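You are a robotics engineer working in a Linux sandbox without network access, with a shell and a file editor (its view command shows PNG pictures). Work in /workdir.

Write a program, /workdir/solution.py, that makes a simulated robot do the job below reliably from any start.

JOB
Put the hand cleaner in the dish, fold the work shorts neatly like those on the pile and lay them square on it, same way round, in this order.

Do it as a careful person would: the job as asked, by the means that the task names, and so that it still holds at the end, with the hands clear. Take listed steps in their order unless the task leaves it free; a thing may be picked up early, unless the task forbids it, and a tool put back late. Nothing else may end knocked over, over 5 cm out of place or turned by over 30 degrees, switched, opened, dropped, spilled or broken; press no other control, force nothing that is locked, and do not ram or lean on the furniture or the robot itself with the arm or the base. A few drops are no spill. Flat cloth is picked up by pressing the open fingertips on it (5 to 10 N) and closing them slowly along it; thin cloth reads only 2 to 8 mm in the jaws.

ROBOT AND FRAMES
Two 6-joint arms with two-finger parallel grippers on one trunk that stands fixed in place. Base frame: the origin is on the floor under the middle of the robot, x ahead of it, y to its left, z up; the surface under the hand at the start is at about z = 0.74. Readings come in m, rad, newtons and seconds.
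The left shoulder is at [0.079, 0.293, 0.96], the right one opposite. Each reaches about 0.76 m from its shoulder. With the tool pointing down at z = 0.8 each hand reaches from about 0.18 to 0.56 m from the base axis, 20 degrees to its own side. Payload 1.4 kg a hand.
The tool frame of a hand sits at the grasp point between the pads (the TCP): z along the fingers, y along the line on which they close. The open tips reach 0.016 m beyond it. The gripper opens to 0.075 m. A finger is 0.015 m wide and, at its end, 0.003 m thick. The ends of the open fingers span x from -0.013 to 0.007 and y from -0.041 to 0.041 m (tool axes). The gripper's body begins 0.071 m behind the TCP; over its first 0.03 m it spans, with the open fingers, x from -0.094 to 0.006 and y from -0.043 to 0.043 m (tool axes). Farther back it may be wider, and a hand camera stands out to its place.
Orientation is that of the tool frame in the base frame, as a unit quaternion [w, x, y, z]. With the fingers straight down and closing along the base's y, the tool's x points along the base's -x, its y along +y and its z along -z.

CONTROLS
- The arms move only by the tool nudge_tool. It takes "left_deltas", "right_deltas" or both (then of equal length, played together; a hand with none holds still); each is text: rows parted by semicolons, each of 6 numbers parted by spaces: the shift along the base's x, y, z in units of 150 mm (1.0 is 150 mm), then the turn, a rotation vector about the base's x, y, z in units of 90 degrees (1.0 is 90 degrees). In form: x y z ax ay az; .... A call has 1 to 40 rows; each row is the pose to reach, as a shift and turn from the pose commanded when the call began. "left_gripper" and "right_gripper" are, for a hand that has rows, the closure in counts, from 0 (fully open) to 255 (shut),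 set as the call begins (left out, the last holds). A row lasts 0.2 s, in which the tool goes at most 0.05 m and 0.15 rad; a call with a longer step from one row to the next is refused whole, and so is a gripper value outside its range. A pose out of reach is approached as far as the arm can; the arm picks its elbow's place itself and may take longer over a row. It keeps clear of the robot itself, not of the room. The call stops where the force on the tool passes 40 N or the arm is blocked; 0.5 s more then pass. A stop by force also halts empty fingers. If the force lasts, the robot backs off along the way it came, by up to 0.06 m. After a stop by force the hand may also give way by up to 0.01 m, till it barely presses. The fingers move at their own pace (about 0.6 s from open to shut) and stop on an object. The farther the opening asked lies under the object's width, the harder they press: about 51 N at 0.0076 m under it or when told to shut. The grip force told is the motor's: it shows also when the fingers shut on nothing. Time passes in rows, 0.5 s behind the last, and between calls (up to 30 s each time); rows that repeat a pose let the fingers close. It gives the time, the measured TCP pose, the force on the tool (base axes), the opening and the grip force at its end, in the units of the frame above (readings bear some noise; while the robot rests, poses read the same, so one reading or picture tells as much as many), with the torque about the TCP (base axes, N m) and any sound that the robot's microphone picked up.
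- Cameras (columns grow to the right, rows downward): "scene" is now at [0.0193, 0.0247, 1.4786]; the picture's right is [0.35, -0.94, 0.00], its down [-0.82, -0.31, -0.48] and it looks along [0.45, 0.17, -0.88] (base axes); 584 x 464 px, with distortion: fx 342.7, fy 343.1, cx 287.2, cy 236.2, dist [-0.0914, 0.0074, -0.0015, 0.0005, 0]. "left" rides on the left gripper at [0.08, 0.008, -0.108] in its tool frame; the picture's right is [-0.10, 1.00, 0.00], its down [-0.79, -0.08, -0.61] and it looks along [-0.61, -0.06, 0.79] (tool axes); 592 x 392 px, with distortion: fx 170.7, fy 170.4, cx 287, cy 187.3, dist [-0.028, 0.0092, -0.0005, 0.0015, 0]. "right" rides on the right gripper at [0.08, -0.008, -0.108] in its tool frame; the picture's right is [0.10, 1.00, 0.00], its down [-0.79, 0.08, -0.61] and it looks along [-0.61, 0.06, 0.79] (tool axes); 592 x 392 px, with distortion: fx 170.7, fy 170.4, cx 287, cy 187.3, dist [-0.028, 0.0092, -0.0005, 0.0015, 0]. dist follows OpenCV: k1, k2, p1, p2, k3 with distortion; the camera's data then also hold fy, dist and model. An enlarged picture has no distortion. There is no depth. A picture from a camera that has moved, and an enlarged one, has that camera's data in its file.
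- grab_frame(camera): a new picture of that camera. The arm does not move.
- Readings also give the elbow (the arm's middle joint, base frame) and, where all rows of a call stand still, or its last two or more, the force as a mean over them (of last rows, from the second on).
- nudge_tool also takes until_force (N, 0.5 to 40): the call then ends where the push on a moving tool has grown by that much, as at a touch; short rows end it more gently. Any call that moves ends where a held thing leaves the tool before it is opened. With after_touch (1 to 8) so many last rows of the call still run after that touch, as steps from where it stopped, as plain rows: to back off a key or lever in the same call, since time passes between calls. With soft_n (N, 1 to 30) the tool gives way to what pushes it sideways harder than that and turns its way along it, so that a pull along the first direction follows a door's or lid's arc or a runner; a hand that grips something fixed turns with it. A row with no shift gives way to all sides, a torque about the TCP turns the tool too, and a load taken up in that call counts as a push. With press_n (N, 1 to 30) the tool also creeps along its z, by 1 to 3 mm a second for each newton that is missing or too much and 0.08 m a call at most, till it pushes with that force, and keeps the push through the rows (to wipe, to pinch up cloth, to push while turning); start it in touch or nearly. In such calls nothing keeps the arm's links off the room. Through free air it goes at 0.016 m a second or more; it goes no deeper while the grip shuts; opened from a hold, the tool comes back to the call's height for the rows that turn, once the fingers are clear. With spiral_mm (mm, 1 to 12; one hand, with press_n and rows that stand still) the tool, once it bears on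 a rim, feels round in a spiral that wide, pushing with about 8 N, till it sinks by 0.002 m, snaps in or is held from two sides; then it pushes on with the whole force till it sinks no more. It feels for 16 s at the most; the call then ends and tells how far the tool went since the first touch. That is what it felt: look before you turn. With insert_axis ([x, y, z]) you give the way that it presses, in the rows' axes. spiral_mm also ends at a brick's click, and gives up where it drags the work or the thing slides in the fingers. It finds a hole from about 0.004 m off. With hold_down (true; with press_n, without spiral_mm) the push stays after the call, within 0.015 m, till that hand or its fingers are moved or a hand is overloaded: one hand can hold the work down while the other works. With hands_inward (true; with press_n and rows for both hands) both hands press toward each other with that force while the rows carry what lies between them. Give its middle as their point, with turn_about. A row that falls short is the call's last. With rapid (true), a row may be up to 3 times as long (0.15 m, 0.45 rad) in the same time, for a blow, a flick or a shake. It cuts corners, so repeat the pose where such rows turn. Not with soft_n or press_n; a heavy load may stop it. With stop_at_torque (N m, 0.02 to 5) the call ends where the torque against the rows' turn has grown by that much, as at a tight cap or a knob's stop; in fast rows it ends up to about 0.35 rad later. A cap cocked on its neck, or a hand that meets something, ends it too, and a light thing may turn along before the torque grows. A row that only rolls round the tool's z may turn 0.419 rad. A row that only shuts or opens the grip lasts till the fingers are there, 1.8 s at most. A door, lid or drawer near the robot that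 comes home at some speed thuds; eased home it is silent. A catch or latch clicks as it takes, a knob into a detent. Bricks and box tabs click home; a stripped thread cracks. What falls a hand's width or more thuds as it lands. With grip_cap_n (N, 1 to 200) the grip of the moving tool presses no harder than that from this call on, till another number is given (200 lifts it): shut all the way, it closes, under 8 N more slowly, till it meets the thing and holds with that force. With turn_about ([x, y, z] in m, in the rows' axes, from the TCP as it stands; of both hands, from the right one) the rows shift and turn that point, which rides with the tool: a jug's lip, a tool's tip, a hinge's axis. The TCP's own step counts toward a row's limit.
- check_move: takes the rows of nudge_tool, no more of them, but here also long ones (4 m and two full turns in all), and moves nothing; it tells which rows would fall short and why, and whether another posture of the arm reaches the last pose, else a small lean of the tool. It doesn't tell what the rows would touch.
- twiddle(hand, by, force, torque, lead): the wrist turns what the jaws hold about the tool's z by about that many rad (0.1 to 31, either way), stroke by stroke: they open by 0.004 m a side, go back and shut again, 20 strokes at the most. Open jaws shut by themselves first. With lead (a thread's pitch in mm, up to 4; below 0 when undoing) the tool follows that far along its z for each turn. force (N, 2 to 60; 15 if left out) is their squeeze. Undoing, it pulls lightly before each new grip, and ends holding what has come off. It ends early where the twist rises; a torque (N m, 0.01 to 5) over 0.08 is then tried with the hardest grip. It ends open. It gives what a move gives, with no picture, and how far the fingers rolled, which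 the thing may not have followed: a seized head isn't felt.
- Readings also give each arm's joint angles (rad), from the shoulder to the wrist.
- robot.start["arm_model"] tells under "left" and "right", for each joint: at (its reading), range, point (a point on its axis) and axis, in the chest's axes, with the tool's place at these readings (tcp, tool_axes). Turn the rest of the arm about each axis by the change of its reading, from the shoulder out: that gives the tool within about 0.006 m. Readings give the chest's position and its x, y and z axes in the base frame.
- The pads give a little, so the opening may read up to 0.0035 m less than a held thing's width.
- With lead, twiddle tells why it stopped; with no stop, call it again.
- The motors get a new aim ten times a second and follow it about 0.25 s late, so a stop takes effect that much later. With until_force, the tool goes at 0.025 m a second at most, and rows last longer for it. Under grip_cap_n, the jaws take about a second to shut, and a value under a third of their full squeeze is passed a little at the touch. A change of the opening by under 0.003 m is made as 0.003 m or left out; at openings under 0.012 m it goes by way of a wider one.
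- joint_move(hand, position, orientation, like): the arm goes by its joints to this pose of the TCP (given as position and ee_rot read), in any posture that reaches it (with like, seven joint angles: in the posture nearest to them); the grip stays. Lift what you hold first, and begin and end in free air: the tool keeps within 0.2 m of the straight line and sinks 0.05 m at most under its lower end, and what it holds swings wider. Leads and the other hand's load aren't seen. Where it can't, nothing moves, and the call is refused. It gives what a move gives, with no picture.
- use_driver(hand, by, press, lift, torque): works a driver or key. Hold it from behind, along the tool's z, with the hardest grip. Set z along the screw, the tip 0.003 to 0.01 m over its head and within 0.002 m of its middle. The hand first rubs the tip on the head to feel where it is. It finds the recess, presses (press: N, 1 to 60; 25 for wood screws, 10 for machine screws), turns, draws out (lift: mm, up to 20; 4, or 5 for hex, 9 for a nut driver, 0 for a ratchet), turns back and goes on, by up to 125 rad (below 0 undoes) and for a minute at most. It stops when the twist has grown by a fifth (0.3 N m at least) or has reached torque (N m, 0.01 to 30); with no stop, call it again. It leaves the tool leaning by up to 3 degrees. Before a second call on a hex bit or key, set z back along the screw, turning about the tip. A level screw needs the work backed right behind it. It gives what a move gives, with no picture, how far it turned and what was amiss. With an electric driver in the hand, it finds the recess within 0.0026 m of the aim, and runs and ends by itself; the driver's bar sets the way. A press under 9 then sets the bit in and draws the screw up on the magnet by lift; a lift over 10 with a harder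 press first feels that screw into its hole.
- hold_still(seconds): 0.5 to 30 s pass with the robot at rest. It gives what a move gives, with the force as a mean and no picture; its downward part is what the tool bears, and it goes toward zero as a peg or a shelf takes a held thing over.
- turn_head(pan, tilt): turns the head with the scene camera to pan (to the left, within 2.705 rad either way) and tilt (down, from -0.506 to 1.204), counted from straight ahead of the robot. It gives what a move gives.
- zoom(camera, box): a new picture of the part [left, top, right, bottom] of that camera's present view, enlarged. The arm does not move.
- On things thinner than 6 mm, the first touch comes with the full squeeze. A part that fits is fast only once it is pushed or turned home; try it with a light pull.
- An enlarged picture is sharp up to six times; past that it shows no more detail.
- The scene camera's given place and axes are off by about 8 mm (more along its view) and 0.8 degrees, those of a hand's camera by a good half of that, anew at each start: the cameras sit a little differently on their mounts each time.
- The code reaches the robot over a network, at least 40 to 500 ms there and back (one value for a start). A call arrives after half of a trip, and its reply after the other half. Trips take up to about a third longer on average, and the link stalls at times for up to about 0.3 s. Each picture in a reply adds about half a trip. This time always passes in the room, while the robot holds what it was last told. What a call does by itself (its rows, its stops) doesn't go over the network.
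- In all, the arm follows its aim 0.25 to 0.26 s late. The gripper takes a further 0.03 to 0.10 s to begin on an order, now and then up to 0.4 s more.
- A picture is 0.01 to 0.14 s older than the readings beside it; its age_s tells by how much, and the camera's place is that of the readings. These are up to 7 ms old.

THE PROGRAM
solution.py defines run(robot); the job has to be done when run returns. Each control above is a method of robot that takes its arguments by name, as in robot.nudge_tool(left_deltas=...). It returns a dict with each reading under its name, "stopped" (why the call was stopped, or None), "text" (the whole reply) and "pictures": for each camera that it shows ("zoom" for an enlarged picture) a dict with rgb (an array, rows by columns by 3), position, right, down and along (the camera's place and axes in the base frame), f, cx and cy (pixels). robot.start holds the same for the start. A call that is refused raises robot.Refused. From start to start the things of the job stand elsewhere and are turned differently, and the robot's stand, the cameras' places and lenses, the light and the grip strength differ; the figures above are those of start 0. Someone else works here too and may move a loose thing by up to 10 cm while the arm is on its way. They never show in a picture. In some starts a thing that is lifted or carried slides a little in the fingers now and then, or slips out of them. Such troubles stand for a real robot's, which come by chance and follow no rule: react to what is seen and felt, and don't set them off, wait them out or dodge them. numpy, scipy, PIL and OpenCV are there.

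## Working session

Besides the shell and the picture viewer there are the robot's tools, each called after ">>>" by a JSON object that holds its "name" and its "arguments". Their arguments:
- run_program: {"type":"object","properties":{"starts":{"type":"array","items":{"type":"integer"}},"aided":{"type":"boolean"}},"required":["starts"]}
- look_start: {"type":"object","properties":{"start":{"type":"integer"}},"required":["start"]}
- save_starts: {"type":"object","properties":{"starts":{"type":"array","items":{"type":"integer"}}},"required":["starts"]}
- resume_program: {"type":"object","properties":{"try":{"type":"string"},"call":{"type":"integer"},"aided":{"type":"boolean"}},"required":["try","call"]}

Start 0 reads:
time_s: 0.0
left_position: [0.3493, 0.1854, 0.9521]
left_ee_rot: [0.002, 0.001, 1.0, 0.001]
left_ft_force: [0.3, 0.5, 0.6]
left_moment: [0.0, -0.02, 0.0]
left_opening: 0.0751
left_grip_force: 0.1
left_joint angles: [0.332, 0.309, 0.0, 1.576, 1.253, 1.573, 0.33]
left_elbow: [0.155, 0.267, 1.2109]
right_position: [0.3254, -0.0759, 0.9525]
right_ee_rot: [0.003, -0.003, 1.0, -0.001]
right_ft_force: [-0.1, -0.4, -0.1]
right_moment: [0.01, -0.01, 0.04]
right_opening: 0.0751
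right_grip_force: 0.1
right_joint angles: [0.63, 0.428, 0.0, 1.412, 1.299, 1.576, 0.625]
right_elbow: [0.164, -0.224, 1.1999]
chest position: [-0.0001, 0.0001, 0.96]
chest axes: [[1.0, -0.0004, 0.0], [0.0004, 1.0, 0.0], [0.0, 0.0, 1.0]]
head pan, tilt: [0.361, 1.075]
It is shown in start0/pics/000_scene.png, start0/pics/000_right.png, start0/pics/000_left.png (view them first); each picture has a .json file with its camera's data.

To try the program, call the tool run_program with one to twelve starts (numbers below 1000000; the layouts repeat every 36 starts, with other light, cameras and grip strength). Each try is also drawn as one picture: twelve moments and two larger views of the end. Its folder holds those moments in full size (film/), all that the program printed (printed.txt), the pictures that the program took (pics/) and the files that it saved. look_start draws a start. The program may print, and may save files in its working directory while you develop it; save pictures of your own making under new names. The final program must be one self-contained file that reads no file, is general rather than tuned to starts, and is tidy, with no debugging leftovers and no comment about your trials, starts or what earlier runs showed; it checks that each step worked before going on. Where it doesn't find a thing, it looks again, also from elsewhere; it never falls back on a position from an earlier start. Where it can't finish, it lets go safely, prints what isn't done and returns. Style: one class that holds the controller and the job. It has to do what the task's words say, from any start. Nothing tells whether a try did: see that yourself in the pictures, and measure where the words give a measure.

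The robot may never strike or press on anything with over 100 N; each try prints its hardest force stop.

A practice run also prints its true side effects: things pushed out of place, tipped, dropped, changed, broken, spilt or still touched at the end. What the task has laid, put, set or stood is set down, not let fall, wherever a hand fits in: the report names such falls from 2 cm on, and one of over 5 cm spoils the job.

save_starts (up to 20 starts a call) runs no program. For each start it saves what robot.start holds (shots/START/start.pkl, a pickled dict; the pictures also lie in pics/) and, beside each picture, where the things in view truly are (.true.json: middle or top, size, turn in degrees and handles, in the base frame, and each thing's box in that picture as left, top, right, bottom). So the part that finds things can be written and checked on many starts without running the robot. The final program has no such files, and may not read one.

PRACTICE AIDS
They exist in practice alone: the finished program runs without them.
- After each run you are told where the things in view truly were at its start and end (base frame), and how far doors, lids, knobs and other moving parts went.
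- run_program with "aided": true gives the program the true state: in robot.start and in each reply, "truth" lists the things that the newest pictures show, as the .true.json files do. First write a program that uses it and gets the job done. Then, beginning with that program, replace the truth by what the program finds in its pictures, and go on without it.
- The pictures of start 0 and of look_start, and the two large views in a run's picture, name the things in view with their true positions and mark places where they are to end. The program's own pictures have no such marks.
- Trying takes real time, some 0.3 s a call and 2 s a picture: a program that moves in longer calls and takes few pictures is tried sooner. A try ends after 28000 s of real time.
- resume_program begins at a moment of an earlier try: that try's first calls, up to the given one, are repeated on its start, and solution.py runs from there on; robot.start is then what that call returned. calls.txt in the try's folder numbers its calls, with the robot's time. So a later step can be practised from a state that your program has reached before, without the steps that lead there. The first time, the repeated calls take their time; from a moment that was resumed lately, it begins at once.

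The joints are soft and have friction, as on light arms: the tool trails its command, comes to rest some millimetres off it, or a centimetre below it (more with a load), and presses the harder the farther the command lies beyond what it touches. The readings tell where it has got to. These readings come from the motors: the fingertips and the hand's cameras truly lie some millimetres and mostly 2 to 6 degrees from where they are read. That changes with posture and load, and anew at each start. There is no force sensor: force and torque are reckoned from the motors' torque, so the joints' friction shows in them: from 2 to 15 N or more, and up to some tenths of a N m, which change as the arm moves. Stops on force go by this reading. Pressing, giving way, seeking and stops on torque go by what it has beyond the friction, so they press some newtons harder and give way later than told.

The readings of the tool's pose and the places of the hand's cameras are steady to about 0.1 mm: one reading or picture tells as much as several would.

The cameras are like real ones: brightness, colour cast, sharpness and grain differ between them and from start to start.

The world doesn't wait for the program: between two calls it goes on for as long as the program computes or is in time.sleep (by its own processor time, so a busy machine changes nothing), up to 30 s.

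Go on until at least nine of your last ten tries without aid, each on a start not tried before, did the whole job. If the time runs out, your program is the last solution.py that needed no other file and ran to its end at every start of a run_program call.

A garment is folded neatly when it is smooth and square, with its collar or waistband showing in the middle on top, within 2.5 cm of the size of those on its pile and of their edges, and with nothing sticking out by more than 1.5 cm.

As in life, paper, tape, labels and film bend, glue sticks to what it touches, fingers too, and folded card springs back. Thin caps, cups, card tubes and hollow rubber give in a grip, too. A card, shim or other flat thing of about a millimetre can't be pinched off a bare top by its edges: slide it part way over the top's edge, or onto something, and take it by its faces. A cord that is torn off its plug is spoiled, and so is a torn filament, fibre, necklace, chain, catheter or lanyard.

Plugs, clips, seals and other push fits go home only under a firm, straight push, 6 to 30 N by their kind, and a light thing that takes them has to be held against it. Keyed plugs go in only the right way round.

```bash
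cd /workdir; ls -laR . | head -50; cat start0/pics/*.json; nproc; free -g; python3 -c "import cv2, scipy, numpy; print(cv2.__version__, scipy.__version__, numpy.__version__)"; pip list 2>/dev/null | head -50
```

```text
.:
total 16
drwxr-xr-x  4 agent agent 4096 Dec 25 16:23 .
drwxr-xr-x 22 root  root  4096 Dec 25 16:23 ..
drwxr-xr-x  2 agent agent 4096 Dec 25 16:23 pics
drwxr-xr-x  3 agent agent 4096 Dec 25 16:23 start0

./pics:
total 8
drwxr-xr-x 2 agent agent 4096 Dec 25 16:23 .
drwxr-xr-x 4 agent agent 4096 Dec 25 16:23 ..

./start0:
total 12
drwxr-xr-x 3 agent agent 4096 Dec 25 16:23 .
drwxr-xr-x 4 agent agent 4096 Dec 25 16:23 ..
drwxr-xr-x 2 agent agent 4096 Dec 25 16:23 pics

./start0/pics:
total 940
drwxr-xr-x 2 agent agent   4096 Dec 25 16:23 .
drwxr-xr-x 3 agent agent   4096 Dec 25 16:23 ..
-rw-r--r-- 1 agent agent    275 Jan  1  1970 000_left.json
-rw-r--r-- 1 agent agent 289194 Jan  1  1970 000_left.png
-rw-r--r-- 1 agent agent    277 Jan  1  1970 000_right.json
-rw-r--r-- 1 agent agent 271874 Jan  1  1970 000_right.png
-rw-r--r-- 1 agent agent    276 Jan  1  1970 000_scene.json
-rw-r--r-- 1 agent agent 375858 Jan  1  1970 000_scene.png
{"position": [0.268, 0.1928, 1.0593], "right": [0.0985, 0.9952, 0.0021], "down": [0.7848, -0.079, 0.6147], "along": [0.6119, -0.0589, -0.7888], "f": 170.7, "cx": 287.0, "cy": 187.3, "fy": 170.4, "dist": [-0.028, 0.0092, -0.0005, 0.0015, 0], "model": "radial", "age_s": 0.026}{"position": [0.2454, -0.0837, 1.0596], "right": [-0.1029, 0.9947, -0.0014], "down": [0.7826, 0.0818, 0.6171], "along": [0.614, 0.0624, -0.7869], "f": 170.7, "cx": 287.0, "cy": 187.3, "fy": 170.4, "dist": [-0.028, 0.0092, -0.0005, 0.0015, 0], "model": "radial", "age_s": 0.048}{"position": [0.0193, 0.0247, 1.4786], "right": [0.3533, -0.9355, 0.0], "down":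 [-0.8227, -0.3107, -0.4761], "along": [0.4454, 0.1682, -0.8794], "f": 342.7, "cx": 287.2, "cy": 236.2, "fy": 343.1, "dist": [-0.0914, 0.0074, -0.0015, 0.0005, 0], "model": "radial", "age_s": 0.04}2
               total        used        free      shared  buff/cache   available
Mem:               3           0           3           0           0           3
Swap:              0           0           0
4.12.0 1.16.1 2.3.5
```

View /workdir/start0/pics/000_scene.png

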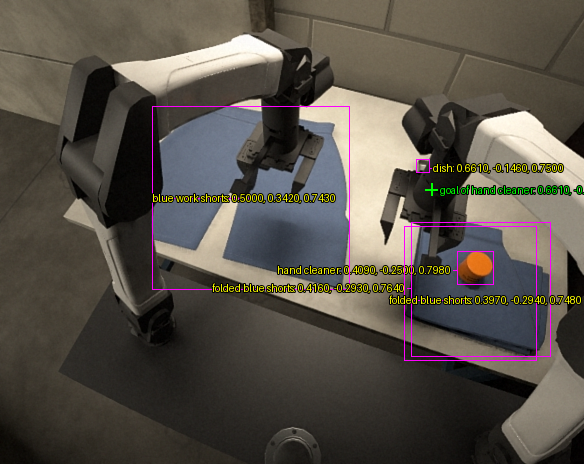

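View /workdir/start0/pics/000_right.png

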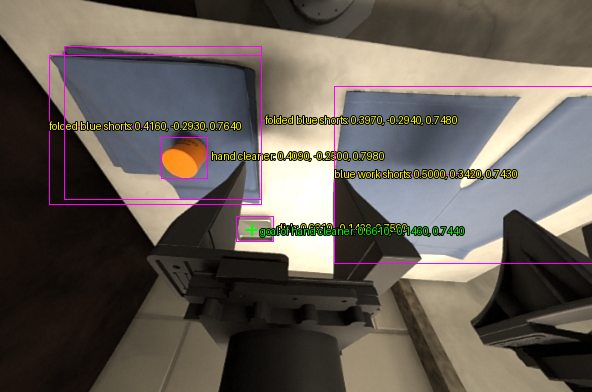

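View /workdir/start0/pics/000_left.png

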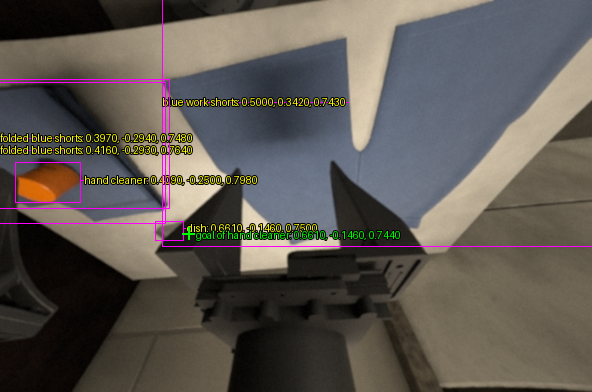

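>>> {"name": "save_starts", "arguments": {"starts": [0,1,2,3,4,5,6,7,8,9,10,11,12,13,14,15,16,17,18,19]}}

```text
shots/0: start.pkl, pics/000_scene.true.json, pics/000_right.true.json, pics/000_left.true.json
shots/1: start.pkl, pics/000_scene.true.json, pics/000_right.true.json, pics/000_left.true.json
shots/2: start.pkl, pics/000_scene.true.json, pics/000_right.true.json, pics/000_left.true.json
shots/3: start.pkl, pics/000_scene.true.json, pics/000_right.true.json, pics/000_left.true.json
shots/4: start.pkl, pics/000_scene.true.json, pics/000_right.true.json, pics/000_left.true.json
shots/5: start.pkl, pics/000_scene.true.json, pics/000_right.true.json, pics/000_left.true.json
shots/6: start.pkl, pics/000_scene.true.json, pics/000_right.true.json, pics/000_left.true.json
shots/7: start.pkl, pics/000_scene.true.json, pics/000_right.true.json, pics/000_left.true.json
shots/8: start.pkl, pics/000_scene.true.json, pics/000_right.true.json, pics/000_left.true.json
shots/9: start.pkl, pics/000_scene.true.json, pics/000_right.true.json, pics/000_left.true.json
shots/10: start.pkl, pics/000_scene.true.json, pics/000_right.true.json, pics/000_left.true.json
shots/11: start.pkl, pics/000_scene.true.json, pics/000_right.true.json, pics/000_left.true.json
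shots/12: start.pkl, pics/000_scene.true.json, pics/000_right.true.json, pics/000_left.true.json
shots/13: start.pkl, pics/000_scene.true.json, pics/000_right.true.json, pics/000_left.true.json
shots/14: start.pkl, pics/000_scene.true.json, pics/000_right.true.json, pics/000_left.true.json
shots/15: start.pkl, pics/000_scene.true.json, pics/000_right.true.json, pics/000_left.true.json
shots/16: start.pkl, pics/000_scene.true.json, pics/000_right.true.json, pics/000_left.true.json
shots/17: start.pkl, pics/000_scene.true.json, pics/000_right.true.json, pics/000_left.true.json
shots/18: start.pkl, pics/000_scene.true.json, pics/000_right.true.json, pics/000_left.true.json
shots/19: start.pkl, pics/000_scene.true.json, pics/000_right.true.json, pics/000_left.true.json
```

>>> {"name": "look_start", "arguments": {"start": 1}}

```text
time_s: 0.0
left_position: [0.2841, 0.1745, 0.9982]
left_ee_rot: [0.0, 0.002, 1.0, -0.005]
left_ft_force: [0.7, 0.1, 0.4]
left_moment: [0.0, 0.03, 0.02]
left_opening: 0.075
left_grip_force: 0.0
left_joint angles: [0.433, 0.087, 0.0, 1.663, 1.388, 1.562, 0.429]
left_elbow: [0.0989, 0.2819, 1.2229]
right_position: [0.2655, -0.0609, 1.0055]
right_ee_rot: [0.001, -0.002, 1.0, 0.008]
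right_ft_force: [-0.3, 0.0, -0.5]
right_moment: [0.0, 0.0, 0.0]
right_opening: 0.075
right_grip_force: 0.0
right_joint angles: [0.759, 0.278, 0.0, 1.405, 1.445, 1.56, 0.754]
right_elbow: [0.127, -0.2362, 1.2141]
chest position: [-0.0001, 0.0002, 0.9598]
chest axes: [[1.0, -0.0004, 0.0], [0.0004, 1.0, 0.0], [0.0, 0.0, 1.0]]
head pan, tilt: [0.353, 1.093]
pictures: runs/002_start1/pics/000_scene.png, runs/002_start1/pics/000_right.png, runs/002_start1/pics/000_left.png
```

>>> {"name": "save_starts", "arguments": {"starts": [20,21,22,23,24,25,26,27,28,29,30,31,32,33,34,35]}}

```text
shots/20: start.pkl, pics/000_scene.true.json, pics/000_right.true.json, pics/000_left.true.json
shots/21: start.pkl, pics/000_scene.true.json, pics/000_right.true.json, pics/000_left.true.json
shots/22: start.pkl, pics/000_scene.true.json, pics/000_right.true.json, pics/000_left.true.json
shots/23: start.pkl, pics/000_scene.true.json, pics/000_right.true.json, pics/000_left.true.json
shots/24: start.pkl, pics/000_scene.true.json, pics/000_right.true.json, pics/000_left.true.json
shots/25: start.pkl, pics/000_scene.true.json, pics/000_right.true.json, pics/000_left.true.json
shots/26: start.pkl, pics/000_scene.true.json, pics/000_right.true.json, pics/000_left.true.json
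shots/27: start.pkl, pics/000_scene.true.json, pics/000_right.true.json, pics/000_left.true.json
shots/28: start.pkl, pics/000_scene.true.json, pics/000_right.true.json, pics/000_left.true.json
shots/29: start.pkl, pics/000_scene.true.json, pics/000_right.true.json, pics/000_left.true.json
shots/30: start.pkl, pics/000_scene.true.json, pics/000_right.true.json, pics/000_left.true.json
shots/31: start.pkl, pics/000_scene.true.json, pics/000_right.true.json, pics/000_left.true.json
shots/32: start.pkl, pics/000_scene.true.json, pics/000_right.true.json, pics/000_left.true.json
shots/33: start.pkl, pics/000_scene.true.json, pics/000_right.true.json, pics/000_left.true.json
shots/34: start.pkl, pics/000_scene.true.json, pics/000_right.true.json, pics/000_left.true.json
shots/35: start.pkl, pics/000_scene.true.json, pics/000_right.true.json, pics/000_left.true.json
```

```bash
cd /workdir; ls shots/0 shots/0/pics; cat shots/0/pics/000_scene.true.json; python3 -c "
import pickle
s=pickle.load(open('shots/0/start.pkl','rb'))
for k,v in s.items():
    if k=='pictures':
        for c,p in v.items(): print(c,{a:(b if a!='rgb' else b.shape) for a,b in p.items()})
    else: print(k,repr(v))
"
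```

```text
shots/0:
pics
start.pkl

shots/0/pics:
000_left.json
000_left.png
000_left.true.json
000_right.json
000_right.png
000_right.true.json
000_scene.json
000_scene.png
000_scene.true.json
{"time_s": 0.0, "things": [{"name": "hand cleaner", "centre": [0.409, -0.25, 0.798], "size": [0.055, 0.055, 0.052], "yaw": -87.0, "tilt": 0, "foot_top_z": [0.772, 0.824], "box": [457, 251, 493, 284]}, {"name": "dish", "top": [0.661, -0.146, 0.744], "size": [0.098, 0.088], "yaw": -82.0}, {"name": "blue work shorts", "centre": [0.5, 0.342, 0.743], "corners": [[0.288, 0.007, 0.746], [0.756, 0.163, 0.747], [0.725, 0.554, 0.751], [0.238, 0.639, 0.746]], "top_z": 0.759, "own_corners": [[0.238, 0.639, 0.746], [0.288, 0.007, 0.746], [0.756, 0.163, 0.747], [0.725, 0.554, 0.751]], "lies_open": 1.0, "neck": [0.741, 0.361, 0.742], "box": [152, 106, 349, 289]}, {"name": "folded blue shorts", "centre": [0.416, -0.293, 0.764], "size": [0.317, 0.278, 0.016], "yaw": -86.0, "tilt": 0, "foot_top_z": [0.756, 0.772], "box": [411, 222, 550, 356]}, {"name": "folded blue shorts", "centre": [0.397, -0.294, 0.748], "size": [0.317, 0.278, 0.016], "yaw": -88.0, "tilt": 0, "foot_top_z": [0.737, 0.758], "box": [404, 226, 536, 360]}, {"name": "dish", "centre": [0.661, -0.146, 0.75], "size": [0.11, 0.1, 0.02], "yaw": -82.0, "tilt": 0, "foot_top_z": [0.74, 0.76], "box": [416, 159, 429, 172]}]}stopped None
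text 'time_s: 0.0\nleft_position: [0.3493, 0.1854, 0.9521]\nleft_ee_rot: [0.002, 0.001, 1.0, 0.001]\nleft_ft_force: [0.3, 0.5, 0.6]\nleft_moment: [0.0, -0.02, 0.0]\nleft_opening: 0.0751\nleft_grip_force: 0.1\nleft_joint angles: [0.332, 0.309, 0.0, 1.576, 1.253, 1.573, 0.33]\nleft_elbow: [0.155, 0.267, 1.2109]\nright_position: [0.3254, -0.0759, 0.9525]\nright_ee_rot: [0.003, -0.003, 1.0, -0.001]\nright_ft_force: [-0.1, -0.4, -0.1]\nright_moment: [0.01, -0.01, 0.04]\nright_opening: 0.0751\nright_grip_force: 0.1\nright_joint angles: [0.63, 0.428, 0.0, 1.412, 1.299, 1.576, 0.625]\nright_elbow: [0.164, -0.224, 1.1999]\nchest position: [-0.0001, 0.0001, 0.96]\nchest axes: [[1.0, -0.0004, 0.0], [0.0004, 1.0, 0.0], [0.0, 0.0, 1.0]]\nhead pan, tilt: [0.361, 1.075]'
time_s 0.0
left_position [0.3493, 0.1854, 0.9521]
left_ee_rot [0.002, 0.001, 1.0, 0.001]
left_ft_force [0.3, 0.5, 0.6]
left_moment [0.0, -0.02, 0.0]
left_opening 0.0751
left_grip_force 0.1
left_joint angles [0.332, 0.309, 0.0, 1.576, 1.253, 1.573, 0.33]
left_elbow [0.155, 0.267, 1.2109]
right_position [0.3254, -0.0759, 0.9525]
right_ee_rot [0.003, -0.003, 1.0, -0.001]
right_ft_force [-0.1, -0.4, -0.1]
right_moment [0.01, -0.01, 0.04]
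right_opening 0.0751
right_grip_force 0.1
right_joint angles [0.63, 0.428, 0.0, 1.412, 1.299, 1.576, 0.625]
right_elbow [0.164, -0.224, 1.1999]
chest position [-0.0001, 0.0001, 0.96]
chest axes [[1.0, -0.0004, 0.0], [0.0004, 1.0, 0.0], [0.0, 0.0, 1.0]]
head pan, tilt [0.361, 1.075]
scene {'position': array([0.0193, 0.0247, 1.4786]), 'right': array([ 0.3533, -0.9355,  0.    ]), 'down': array([-0.8227, -0.3107, -0.4761]), 'along': array([ 0.4454,  0.1682, -0.8794]), 'f': 342.7, 'cx': 287.2, 'cy': 236.2, 'fy': 343.1, 'dist': array([-0.0914,  0.0074, -0.0015,  0.0005,  0.    ]), 'model': 'radial', 'age_s': 0.04, 'rgb': (464, 584, 3)}
right {'position': array([ 0.2454, -0.0837,  1.0596]), 'right': array([-0.1029,  0.9947, -0.0014]), 'down': array([0.7826, 0.0818, 0.6171]), 'along': array([ 0.614 ,  0.0624, -0.7869]), 'f': 170.7, 'cx': 287.0, 'cy': 187.3, 'fy': 170.4, 'dist': array([-0.028 ,  0.0092, -0.0005,  0.0015,  0.    ]), 'model': 'radial', 'age_s': 0.048, 'rgb': (392, 592, 3)}
left {'position': array([0.268 , 0.1928, 1.0593]), 'right': array([0.0985, 0.9952, 0.0021]), 'down': array([ 0.7848, -0.079 ,  0.6147]), 'along': array([ 0.6119, -0.0589, -0.7888]), 'f': 170.7, 'cx': 287.0, 'cy': 187.3, 'fy': 170.4, 'dist': array([-0.028 ,  0.0092, -0.0005,  0.0015,  0.    ]), 'model': 'radial', 'age_s': 0.026, 'rgb': (392, 592, 3)}
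arm_model {'left': {'at': [0.33196, 0.3091, 0.0, 1.57638, 1.2535, 1.57307, 0.33057], 'range': [[-2.58309, 3.01942], [-1.53589, 2.05949], [0.0, 0.0], [0.03491, 3.05433], [-1.53589, 1.53589], [0.03491, 3.10669], [-2.05949, 2.05949]], 'point': [[0.06, 0.3, -0.0409], [0.0789, 0.2935, 0.0], [0.0789, 0.2935, 0.0], [0.1548, 0.2673, 0.2515], [0.3926, 0.1853, 0.2327], [0.4302, 0.1724, 0.1588], [0.3929, 0.1853, 0.1234]], 'axis': [[0.0, 0.0, -1.0], [0.3259, 0.9454, 0.0], [0.0, 0.0, 0.0], [0.3259, 0.9454, 0.0], [0.3259, 0.9454, 0.0], [0.9454, -0.3259, 0.0026], [-0.0032, -0.0013, 1.0]], 'slides': [False, False, False, False, False, False, False], 'tcp': [0.3493, 0.1855, -0.0077], 'tool_axes': [[-1.0, 0.0014, -0.0032], [0.0014, 1.0, 0.0013], [0.0032, 0.0013, -1.0]]}, 'right': {'at': [0.62937, 0.42726, 0.0, 1.41232, 1.29783, 1.57586, 0.62448], 'range': [[-2.58309, 3.01942], [-1.53589, 2.05949], [0.0, 0.0], [0.03491, 3.05433], [-1.53589, 1.53589], [0.03491, 3.10669], [-2.05949, 2.05949]], 'point': [[0.06, -0.3, -0.0409], [0.0762, -0.2882, 0.0], [0.0762, -0.2882, 0.0], [0.1646, -0.2238, 0.2403], [0.3684, -0.0754, 0.2331], [0.4006, -0.052, 0.1592], [0.3689, -0.0753, 0.1238]], 'axis': [[0.0, 0.0, 1.0], [-0.5887, 0.8084, 0.0], [0.0, 0.0, 0.0], [-0.5887, 0.8084, 0.0], [-0.5887, 0.8084, 0.0], [-0.8084, -0.5887, -0.0042], [0.0063, -0.0016, -1.0]], 'slides': [False, False, False, False, False, False, False], 'tcp': [0.3257, -0.0757, -0.0075], 'tool_axes': [[-1.0, -0.0049, -0.0063], [-0.0049, 1.0, -0.0016], [0.0063, -0.0016, -1.0]]}}
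```

View /workdir/runs/002_start1/pics/000_scene.png

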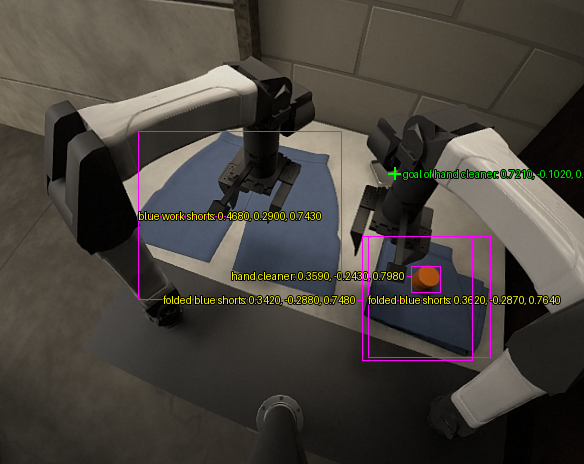

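```bash
cd /workdir; python3 -c "
import json,pickle,numpy as np
for i in range(36):
    T={}
    seen=[]
    for c in ['scene','left','right']:
        for t in json.load(open(f'shots/{i}/pics/000_{c}.true.json'))['things']:
            t.pop('box',None)
            if t not in seen: seen.append(t)
    s=pickle.load(open(f'shots/{i}/start.pkl','rb'))
    print('==',i,s['left_position'],s['right_position'],s['head pan, tilt'], s['chest position'])
    for t in seen:
        if 'corners' in t: print('  ',t['name'],t['centre'],[c[:2] for c in t['own_corners']],t['neck'])
        elif 'centre' in t: print('  ',t['name'],t['centre'],t['size'],t['yaw'])
"
python3 -c "
from PIL import Image
for k in range(3):
    W=Image.new('RGB',(584*4,464*3))
    for j in range(12):
        W.paste(Image.open(f'/workdir/shots/{k*12+j}/pics/000_scene.png'),(584*(j%4),464*(j//4)))
    W.save(f'/workdir/pics/sheet{k}.png')
"
```

```text
== 0 [0.3493, 0.1854, 0.9521] [0.3254, -0.0759, 0.9525] [0.361, 1.075] [-0.0001, 0.0001, 0.96]
   hand cleaner [0.409, -0.25, 0.798] [0.055, 0.055, 0.052] -87.0
   blue work shorts [0.5, 0.342, 0.743] [[0.238, 0.639], [0.288, 0.007], [0.756, 0.163], [0.725, 0.554]] [0.741, 0.361, 0.742]
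   folded blue shorts [0.416, -0.293, 0.764] [0.317, 0.278, 0.016] -86.0
   folded blue shorts [0.397, -0.294, 0.748] [0.317, 0.278, 0.016] -88.0
   dish [0.661, -0.146, 0.75] [0.11, 0.1, 0.02] -82.0
== 1 [0.2841, 0.1745, 0.9982] [0.2655, -0.0609, 1.0055] [0.353, 1.093] [-0.0001, 0.0002, 0.9598]
   hand cleaner [0.359, -0.243, 0.798] [0.055, 0.055, 0.052] -92.0
   blue work shorts [0.468, 0.29, 0.743] [[0.214, 0.594], [0.247, -0.039], [0.72, 0.104], [0.699, 0.497]] [0.71, 0.302, 0.742]
   folded blue shorts [0.362, -0.287, 0.764] [0.317, 0.278, 0.016] -90.0
   folded blue shorts [0.342, -0.288, 0.748] [0.317, 0.278, 0.016] -93.0
== 2 [0.3116, 0.1145, 0.976] [0.2954, -0.156, 0.9765] [0.283, 1.051] [-0.0001, -0.0001, 0.9597]
   hand cleaner [0.371, -0.301, 0.798] [0.055, 0.055, 0.052] -89.0
   blue work shorts [0.468, 0.24, 0.743] [[0.214, 0.544], [0.247, -0.089], [0.72, 0.054], [0.699, 0.447]] [0.71, 0.252, 0.742]
   folded blue shorts [0.376, -0.344, 0.764] [0.317, 0.278, 0.016] -88.0
   folded blue shorts [0.356, -0.347, 0.748] [0.317, 0.278, 0.016] -90.0
== 3 [0.3522, 0.1818, 0.9534] [0.299, -0.1475, 1.0241] [0.291, 1.112] [-0.0, -0.0, 0.9601]
   hand cleaner [0.367, -0.229, 0.798] [0.055, 0.055, 0.052] -87.0
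   blue work shorts [0.468, 0.24, 0.743] [[0.214, 0.544], [0.247, -0.089], [0.72, 0.054], [0.699, 0.447]] [0.71, 0.252, 0.742]
   folded blue shorts [0.373, -0.272, 0.764] [0.317, 0.278, 0.016] -86.0
   folded blue shorts [0.355, -0.273, 0.748] [0.317, 0.278, 0.016] -88.0
== 4 [0.3778, 0.2059, 0.9521] [0.327, -0.0728, 0.9524] [0.084, 1.035] [0.0001, -0.0, 0.9599]
   hand cleaner [0.424, -0.208, 0.798] [0.055, 0.055, 0.052] -90.0
   blue work shorts [0.515, 0.355, 0.743] [[0.259, 0.657], [0.297, 0.024], [0.768, 0.171], [0.744, 0.563]] [0.757, 0.369, 0.742]
   folded blue shorts [0.428, -0.252, 0.764] [0.317, 0.278, 0.016] -89.0
   folded blue shorts [0.409, -0.255, 0.748] [0.317, 0.278, 0.016] -92.0
   dish [0.695, -0.129, 0.75] [0.11, 0.1, 0.02] -79.0
== 5 [0.3559, 0.167, 0.9529] [0.342, -0.1957, 0.9525] [0.271, 1.164] [-0.0, -0.0001, 0.9599]
   hand cleaner [0.306, -0.27, 0.798] [0.055, 0.055, 0.052] -90.0
   blue work shorts [0.46, 0.252, 0.743] [[0.182, 0.534], [0.267, -0.095], [0.726, 0.088], [0.673, 0.477]] [0.7, 0.284, 0.742]
   folded blue shorts [0.31, -0.314, 0.764] [0.317, 0.278, 0.016] -89.0
   folded blue shorts [0.29, -0.317, 0.748] [0.317, 0.278, 0.016] -92.0
   dish [0.568, -0.177, 0.75] [0.11, 0.1, 0.02] -89.0
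== 6 [0.3103, 0.1211, 0.9746] [0.307, -0.1273, 0.9527] [0.286, 1.079] [0.0002, -0.0001, 0.96]
   hand cleaner [0.358, -0.275, 0.798] [0.055, 0.055, 0.052] -92.0
   blue work shorts [0.468, 0.24, 0.743] [[0.214, 0.544], [0.247, -0.089], [0.72, 0.054], [0.699, 0.447]] [0.71, 0.252, 0.742]
   folded blue shorts [0.361, -0.319, 0.764] [0.317, 0.278, 0.016] -90.0
   folded blue shorts [0.341, -0.32, 0.748] [0.317, 0.278, 0.016] -93.0
== 7 [0.324, 0.0786, 0.9539] [0.3498, -0.1762, 0.9529] [0.276, 1.112] [-0.0, 0.0002, 0.96]
   hand cleaner [0.321, -0.297, 0.798] [0.055, 0.055, 0.052] -94.0
   blue work shorts [0.418, 0.19, 0.743] [[0.164, 0.494], [0.197, -0.139], [0.67, 0.004], [0.649, 0.397]] [0.66, 0.202, 0.742]
   folded blue shorts [0.322, -0.341, 0.764] [0.317, 0.278, 0.016] -93.0
   folded blue shorts [0.302, -0.339, 0.748] [0.317, 0.278, 0.016] -95.0
   dish [0.625, -0.252, 0.75] [0.11, 0.1, 0.02] -127.0
== 8 [0.3353, 0.2096, 0.9848] [0.3215, -0.0957, 0.9529] [0.258, 1.112] [-0.0, 0.0001, 0.96]
   hand cleaner [0.371, -0.239, 0.798] [0.055, 0.055, 0.052] -90.0
   blue work shorts [0.468, 0.24, 0.743] [[0.214, 0.544], [0.247, -0.089], [0.72, 0.054], [0.699, 0.447]] [0.71, 0.252, 0.742]
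   folded blue shorts [0.375, -0.283, 0.764] [0.317, 0.278, 0.016] -89.0
   folded blue shorts [0.355, -0.286, 0.748] [0.317, 0.278, 0.016] -92.0
   dish [0.637, -0.09, 0.75] [0.11, 0.1, 0.02] -113.0
== 9 [0.2912, 0.163, 1.0253] [0.2631, -0.0727, 0.9914] [0.401, 1.028] [-0.0001, -0.0002, 0.96]
   hand cleaner [0.378, -0.232, 0.798] [0.055, 0.055, 0.052] -94.0
   blue work shorts [0.468, 0.29, 0.743] [[0.214, 0.594], [0.247, -0.039], [0.72, 0.104], [0.699, 0.497]] [0.71, 0.302, 0.742]
   folded blue shorts [0.378, -0.276, 0.764] [0.317, 0.278, 0.016] -93.0
   folded blue shorts [0.358, -0.273, 0.748] [0.317, 0.278, 0.016] -96.0
== 10 [0.3358, 0.2089, 0.9524] [0.3194, -0.0926, 0.9526] [0.021, 1.035] [-0.0002, -0.0001, 0.96]
   hand cleaner [0.42, -0.219, 0.798] [0.055, 0.055, 0.052] -90.0
   blue work shorts [0.514, 0.341, 0.743] [[0.253, 0.639], [0.301, 0.007], [0.77, 0.162], [0.739, 0.553]] [0.755, 0.359, 0.742]
   folded blue shorts [0.423, -0.263, 0.764] [0.317, 0.278, 0.016] -89.0
   folded blue shorts [0.404, -0.266, 0.748] [0.317, 0.278, 0.016] -92.0
   dish [0.686, -0.098, 0.75] [0.11, 0.1, 0.02] -111.0
== 11 [0.3067, 0.1284, 0.9833] [0.2756, -0.45, 0.9513] [0.358, 0.96] [-0.0, 0.0001, 0.9601]
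   hand cleaner [0.426, -0.227, 0.798] [0.055, 0.055, 0.052] -89.0
   blue work shorts [0.518, 0.24, 0.743] [[0.264, 0.544], [0.297, -0.089], [0.77, 0.054], [0.749, 0.446]] [0.76, 0.252, 0.742]
   folded blue shorts [0.43, -0.271, 0.764] [0.317, 0.278, 0.016] -88.0
   folded blue shorts [0.411, -0.273, 0.748] [0.317, 0.278, 0.016] -91.0
== 12 [0.2994, 0.1461, 1.0004] [0.3245, -0.0815, 0.9527] [0.086, 1.068] [0.0, -0.0001, 0.9599]
   hand cleaner [0.377, -0.214, 0.798] [0.055, 0.055, 0.052] -88.0
   blue work shorts [0.494, 0.339, 0.743] [[0.239, 0.642], [0.275, 0.009], [0.747, 0.155], [0.724, 0.547]] [0.736, 0.353, 0.742]
   folded blue shorts [0.382, -0.257, 0.764] [0.317, 0.278, 0.016] -87.0
   folded blue shorts [0.363, -0.259, 0.748] [0.317, 0.278, 0.016] -90.0
   dish [0.677, -0.19, 0.75] [0.11, 0.1, 0.02] -127.0
== 13 [0.3323, 0.213, 0.9516] [0.2585, -0.0836, 1.0095] [0.405, 1.148] [0.0, -0.0, 0.9599]
   hand cleaner [0.322, -0.238, 0.798] [0.055, 0.055, 0.052] -92.0
   blue work shorts [0.427, 0.344, 0.743] [[0.161, 0.638], [0.22, 0.006], [0.686, 0.168], [0.649, 0.56]] [0.668, 0.366, 0.742]
   folded blue shorts [0.325, -0.282, 0.764] [0.317, 0.278, 0.016] -91.0
   folded blue shorts [0.305, -0.282, 0.748] [0.317, 0.278, 0.016] -94.0
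   dish [0.591, -0.059, 0.75] [0.11, 0.1, 0.02] -109.0
== 14 [0.307, 0.1356, 0.992] [0.3819, -0.1913, 0.9523] [0.347, 1.079] [0.0001, 0.0, 0.96]
   hand cleaner [0.362, -0.232, 0.798] [0.055, 0.055, 0.052] -88.0
   blue work shorts [0.468, 0.24, 0.743] [[0.214, 0.544], [0.247, -0.089], [0.72, 0.054], [0.699, 0.447]] [0.71, 0.252, 0.742]
   folded blue shorts [0.368, -0.275, 0.764] [0.317, 0.278, 0.016] -86.0
   folded blue shorts [0.349, -0.277, 0.748] [0.317, 0.278, 0.016] -89.0
   dish [0.601, -0.198, 0.75] [0.11, 0.1, 0.02] -88.0
== 15 [0.3178, 0.0971, 0.9536] [0.3574, -0.2325, 0.9525] [0.171, 1.138] [-0.0, -0.0, 0.96]
   hand cleaner [0.321, -0.339, 0.798] [0.055, 0.055, 0.052] -92.0
   blue work shorts [0.418, 0.19, 0.743] [[0.164, 0.494], [0.197, -0.139], [0.67, 0.004], [0.649, 0.397]] [0.66, 0.202, 0.742]
   folded blue shorts [0.323, -0.383, 0.764] [0.317, 0.278, 0.016] -91.0
   folded blue shorts [0.303, -0.383, 0.748] [0.317, 0.278, 0.016] -94.0
   dish [0.6, -0.253, 0.75] [0.11, 0.1, 0.02] -65.0
== 16 [0.3364, 0.2054, 0.9521] [0.3202, -0.0818, 0.9526] [0.325, 1.072] [-0.0002, 0.0, 0.96]
   hand cleaner [0.409, -0.234, 0.798] [0.055, 0.055, 0.052] -88.0
   blue work shorts [0.518, 0.29, 0.743] [[0.264, 0.594], [0.297, -0.039], [0.77, 0.104], [0.749, 0.497]] [0.76, 0.303, 0.742]
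   folded blue shorts [0.414, -0.277, 0.764] [0.317, 0.278, 0.016] -87.0
   folded blue shorts [0.395, -0.279, 0.748] [0.317, 0.278, 0.016] -90.0
   dish [0.633, -0.138, 0.75] [0.11, 0.1, 0.02] -93.0
== 17 [0.3128, 0.1132, 0.9531] [0.2888, -0.5646, 0.9539] [0.227, 0.967] [-0.0001, -0.0001, 0.9601]
   hand cleaner [0.374, -0.354, 0.798] [0.055, 0.055, 0.052] -91.0
   blue work shorts [0.468, 0.14, 0.743] [[0.214, 0.444], [0.247, -0.189], [0.72, -0.046], [0.699, 0.347]] [0.71, 0.152, 0.742]
   folded blue shorts [0.378, -0.398, 0.764] [0.317, 0.278, 0.016] -90.0
   folded blue shorts [0.358, -0.4, 0.748] [0.317, 0.278, 0.016] -92.0
== 18 [0.2968, 0.1531, 0.9876] [0.3126, -0.1175, 0.9527] [0.293, 1.127] [-0.0001, -0.0001, 0.96]
   hand cleaner [0.375, -0.236, 0.798] [0.055, 0.055, 0.052] -92.0
   blue work shorts [0.468, 0.24, 0.743] [[0.214, 0.544], [0.247, -0.089], [0.72, 0.054], [0.699, 0.447]] [0.71, 0.252, 0.742]
   folded blue shorts [0.378, -0.28, 0.764] [0.317, 0.278, 0.016] -91.0
   folded blue shorts [0.358, -0.28, 0.748] [0.317, 0.278, 0.016] -94.0
   dish [0.632, -0.189, 0.75] [0.11, 0.1, 0.02] -113.0
== 19 [0.3076, 0.1187, 0.9537] [0.3131, -0.1121, 0.9767] [0.367, 1.117] [-0.0, 0.0002, 0.9601]
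   hand cleaner [0.376, -0.229, 0.798] [0.055, 0.055, 0.052] -89.0
   blue work shorts [0.468, 0.24, 0.743] [[0.214, 0.544], [0.247, -0.089], [0.72, 0.054], [0.699, 0.447]] [0.71, 0.252, 0.742]
   folded blue shorts [0.381, -0.273, 0.764] [0.317, 0.278, 0.016] -87.0
   folded blue shorts [0.362, -0.275, 0.748] [0.317, 0.278, 0.016] -90.0
== 20 [0.2936, 0.1591, 0.991] [0.2563, -0.0845, 1.0028] [0.213, 1.117] [0.0001, 0.0001, 0.96]
   hand cleaner [0.306, -0.284, 0.798] [0.055, 0.055, 0.052] -89.0
   blue work shorts [0.418, 0.24, 0.743] [[0.164, 0.544], [0.197, -0.089], [0.67, 0.054], [0.649, 0.447]] [0.66, 0.252, 0.742]
   folded blue shorts [0.311, -0.328, 0.764] [0.317, 0.278, 0.016] -88.0
   folded blue shorts [0.291, -0.331, 0.748] [0.317, 0.278, 0.016] -91.0
   dish [0.612, -0.126, 0.75] [0.11, 0.1, 0.02] -100.0
== 21 [0.2546, 0.0997, 1.0161] [0.3773, -0.2019, 0.9513] [0.237, 1.171] [0.0, -0.0002, 0.9599]
   hand cleaner [0.312, -0.282, 0.798] [0.055, 0.055, 0.052] -88.0
   blue work shorts [0.418, 0.19, 0.743] [[0.164, 0.494], [0.197, -0.139], [0.67, 0.004], [0.649, 0.397]] [0.66, 0.202, 0.742]
   folded blue shorts [0.318, -0.326, 0.764] [0.317, 0.278, 0.016] -87.0
   folded blue shorts [0.299, -0.328, 0.748] [0.317, 0.278, 0.016] -90.0
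   dish [0.544, -0.154, 0.75] [0.11, 0.1, 0.02] -107.0
== 22 [0.311, 0.1179, 0.953] [0.3175, -0.1027, 0.9532] [0.297, 1.131] [-0.0001, -0.0003, 0.96]
   hand cleaner [0.323, -0.266, 0.798] [0.055, 0.055, 0.052] -93.0
   blue work shorts [0.431, 0.295, 0.743] [[0.168, 0.591], [0.22, -0.041], [0.688, 0.117], [0.655, 0.508]] [0.672, 0.315, 0.742]
   folded blue shorts [0.324, -0.31, 0.764] [0.317, 0.278, 0.016] -92.0
   folded blue shorts [0.304, -0.309, 0.748] [0.317, 0.278, 0.016] -95.0
   dish [0.666, -0.165, 0.75] [0.11, 0.1, 0.02] -125.0
== 23 [0.2643, 0.0674, 0.9932] [0.3359, -0.2006, 0.9526] [0.176, 1.093] [0.0, -0.0001, 0.96]
   hand cleaner [0.368, -0.318, 0.798] [0.055, 0.055, 0.052] -90.0
   blue work shorts [0.468, 0.19, 0.743] [[0.214, 0.494], [0.247, -0.139], [0.72, 0.004], [0.699, 0.397]] [0.71, 0.202, 0.742]
   folded blue shorts [0.372, -0.361, 0.764] [0.317, 0.278, 0.016] -88.0
   folded blue shorts [0.353, -0.364, 0.748] [0.317, 0.278, 0.016] -91.0
   dish [0.708, -0.249, 0.75] [0.11, 0.1, 0.02] -85.0
== 24 [0.3546, 0.1718, 0.953] [0.3138, -0.1091, 0.9743] [0.297, 1.089] [-0.0001, -0.0002, 0.9601]
   hand cleaner [0.425, -0.244, 0.798] [0.055, 0.055, 0.052] -89.0
   blue work shorts [0.518, 0.24, 0.743] [[0.264, 0.544], [0.297, -0.089], [0.77, 0.054], [0.749, 0.446]] [0.76, 0.252, 0.742]
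   folded blue shorts [0.43, -0.287, 0.764] [0.317, 0.278, 0.016] -87.0
   folded blue shorts [0.411, -0.289, 0.748] [0.317, 0.278, 0.016] -90.0
== 25 [0.3568, 0.1657, 0.9532] [0.2626, -0.4683, 0.9865] [0.182, 1.018] [0.0001, 0.0001, 0.9601]
   hand cleaner [0.41, -0.282, 0.798] [0.055, 0.055, 0.052] -88.0
   blue work shorts [0.518, 0.19, 0.743] [[0.264, 0.494], [0.297, -0.139], [0.77, 0.004], [0.749, 0.396]] [0.76, 0.202, 0.742]
   folded blue shorts [0.416, -0.326, 0.764] [0.317, 0.278, 0.016] -86.0
   folded blue shorts [0.397, -0.327, 0.748] [0.317, 0.278, 0.016] -89.0
== 26 [0.3088, 0.1244, 0.9971] [0.3358, -0.2006, 0.9776] [0.202, 1.073] [-0.0, -0.0, 0.9599]
   hand cleaner [0.372, -0.281, 0.798] [0.055, 0.055, 0.052] -93.0
   blue work shorts [0.468, 0.19, 0.743] [[0.214, 0.494], [0.247, -0.139], [0.72, 0.004], [0.699, 0.397]] [0.71, 0.202, 0.742]
   folded blue shorts [0.374, -0.325, 0.764] [0.317, 0.278, 0.016] -91.0
   folded blue shorts [0.354, -0.325, 0.748] [0.317, 0.278, 0.016] -94.0
   dish [0.62, -0.234, 0.75] [0.11, 0.1, 0.02] -112.0
== 27 [0.3149, 0.1092, 0.9855] [0.2663, -0.4611, 0.9511] [0.288, 1.031] [-0.0001, 0.0, 0.9599]
   hand cleaner [0.375, -0.247, 0.798] [0.055, 0.055, 0.052] -90.0
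   blue work shorts [0.468, 0.24, 0.743] [[0.214, 0.544], [0.247, -0.089], [0.72, 0.054], [0.699, 0.447]] [0.71, 0.252, 0.742]
   folded blue shorts [0.379, -0.291, 0.764] [0.317, 0.278, 0.016] -89.0
   folded blue shorts [0.359, -0.294, 0.748] [0.317, 0.278, 0.016] -92.0
== 28 [0.2715, 0.0409, 0.9539] [0.314, -0.2396, 0.9524] [0.223, 1.093] [0.0001, 0.0, 0.96]
   hand cleaner [0.365, -0.35, 0.798] [0.055, 0.055, 0.052] -90.0
   blue work shorts [0.468, 0.14, 0.743] [[0.214, 0.444], [0.247, -0.189], [0.72, -0.046], [0.699, 0.347]] [0.71, 0.152, 0.742]
   folded blue shorts [0.369, -0.394, 0.764] [0.317, 0.278, 0.016] -89.0
   folded blue shorts [0.349, -0.397, 0.748] [0.317, 0.278, 0.016] -91.0
   dish [0.629, -0.354, 0.75] [0.11, 0.1, 0.02] -67.0
== 29 [0.3236, 0.0783, 0.9544] [0.3065, -0.1316, 0.9531] [0.229, 1.148] [0.0, -0.0, 0.96]
   hand cleaner [0.314, -0.305, 0.798] [0.055, 0.055, 0.052] -86.0
   blue work shorts [0.418, 0.19, 0.743] [[0.164, 0.494], [0.197, -0.139], [0.67, 0.004], [0.649, 0.397]] [0.66, 0.202, 0.742]
   folded blue shorts [0.321, -0.348, 0.764] [0.317, 0.278, 0.016] -84.0
   folded blue shorts [0.303, -0.349, 0.748] [0.317, 0.278, 0.016] -87.0
   dish [0.666, -0.213, 0.75] [0.11, 0.1, 0.02] -82.0
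== 30 [0.3413, 0.2023, 0.9535] [0.2721, -0.4539, 0.9518] [0.401, 1.201] [-0.0002, 0.0002, 0.9598]
   hand cleaner [0.328, -0.231, 0.798] [0.055, 0.055, 0.052] -88.0
   blue work shorts [0.418, 0.24, 0.743] [[0.164, 0.544], [0.197, -0.089], [0.67, 0.054], [0.649, 0.447]] [0.66, 0.252, 0.742]
   folded blue shorts [0.333, -0.275, 0.764] [0.317, 0.278, 0.016] -87.0
   folded blue shorts [0.314, -0.277, 0.748] [0.317, 0.278, 0.016] -90.0
== 31 [0.3233, 0.2294, 0.953] [0.3168, -0.0948, 0.9526] [0.421, 1.145] [0.0002, 0.0, 0.9601]
   hand cleaner [0.326, -0.234, 0.798] [0.055, 0.055, 0.052] -95.0
   blue work shorts [0.421, 0.344, 0.743] [[0.154, 0.637], [0.214, 0.006], [0.68, 0.169], [0.643, 0.56]] [0.662, 0.367, 0.742]
   folded blue shorts [0.326, -0.278, 0.764] [0.317, 0.278, 0.016] -94.0
   folded blue shorts [0.306, -0.274, 0.748] [0.317, 0.278, 0.016] -96.0
   dish [0.62, -0.064, 0.75] [0.11, 0.1, 0.02] -123.0
== 32 [0.2901, 0.1649, 1.0078] [0.261, -0.0761, 1.0073] [0.435, 1.115] [-0.0001, -0.0, 0.9599]
   hand cleaner [0.308, -0.231, 0.798] [0.055, 0.055, 0.052] -90.0
   blue work shorts [0.418, 0.29, 0.743] [[0.164, 0.594], [0.197, -0.039], [0.67, 0.104], [0.649, 0.497]] [0.66, 0.302, 0.742]
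   folded blue shorts [0.312, -0.275, 0.764] [0.317, 0.278, 0.016] -89.0
   folded blue shorts [0.293, -0.278, 0.748] [0.317, 0.278, 0.016] -92.0
   dish [0.552, -0.072, 0.75] [0.11, 0.1, 0.02] -53.0
== 33 [0.3492, 0.1872, 0.9534] [0.2706, -0.4575, 0.9513] [0.286, 1.201] [-0.0001, 0.0001, 0.96]
   hand cleaner [0.365, -0.256, 0.798] [0.055, 0.055, 0.052] -90.0
   blue work shorts [0.458, 0.296, 0.743] [[0.195, 0.592], [0.247, -0.04], [0.715, 0.118], [0.682, 0.509]] [0.699, 0.315, 0.742]
   folded blue shorts [0.37, -0.3, 0.764] [0.317, 0.278, 0.016] -89.0
   folded blue shorts [0.35, -0.303, 0.748] [0.317, 0.278, 0.016] -91.0
== 34 [0.346, 0.1914, 0.9532] [0.2715, -0.457, 0.9745] [0.374, 1.051] [0.0001, -0.0001, 0.96]
   hand cleaner [0.321, -0.247, 0.798] [0.055, 0.055, 0.052] -91.0
   blue work shorts [0.443, 0.31, 0.743] [[0.159, 0.586], [0.258, -0.041], [0.713, 0.151], [0.651, 0.539]] [0.682, 0.347, 0.742]
   folded blue shorts [0.324, -0.291, 0.764] [0.317, 0.278, 0.016] -90.0
   folded blue shorts [0.305, -0.293, 0.748] [0.317, 0.278, 0.016] -93.0
== 35 [0.3585, 0.1677, 0.953] [0.3171, -0.1011, 0.9814] [0.216, 1.091] [0.0, 0.0001, 0.9599]
   hand cleaner [0.429, -0.266, 0.798] [0.055, 0.055, 0.052] -93.0
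   blue work shorts [0.518, 0.24, 0.743] [[0.264, 0.544], [0.297, -0.089], [0.77, 0.054], [0.749, 0.446]] [0.76, 0.252, 0.742]
   folded blue shorts [0.431, -0.309, 0.764] [0.317, 0.278, 0.016] -92.0
   folded blue shorts [0.411, -0.308, 0.748] [0.317, 0.278, 0.016] -94.0
```

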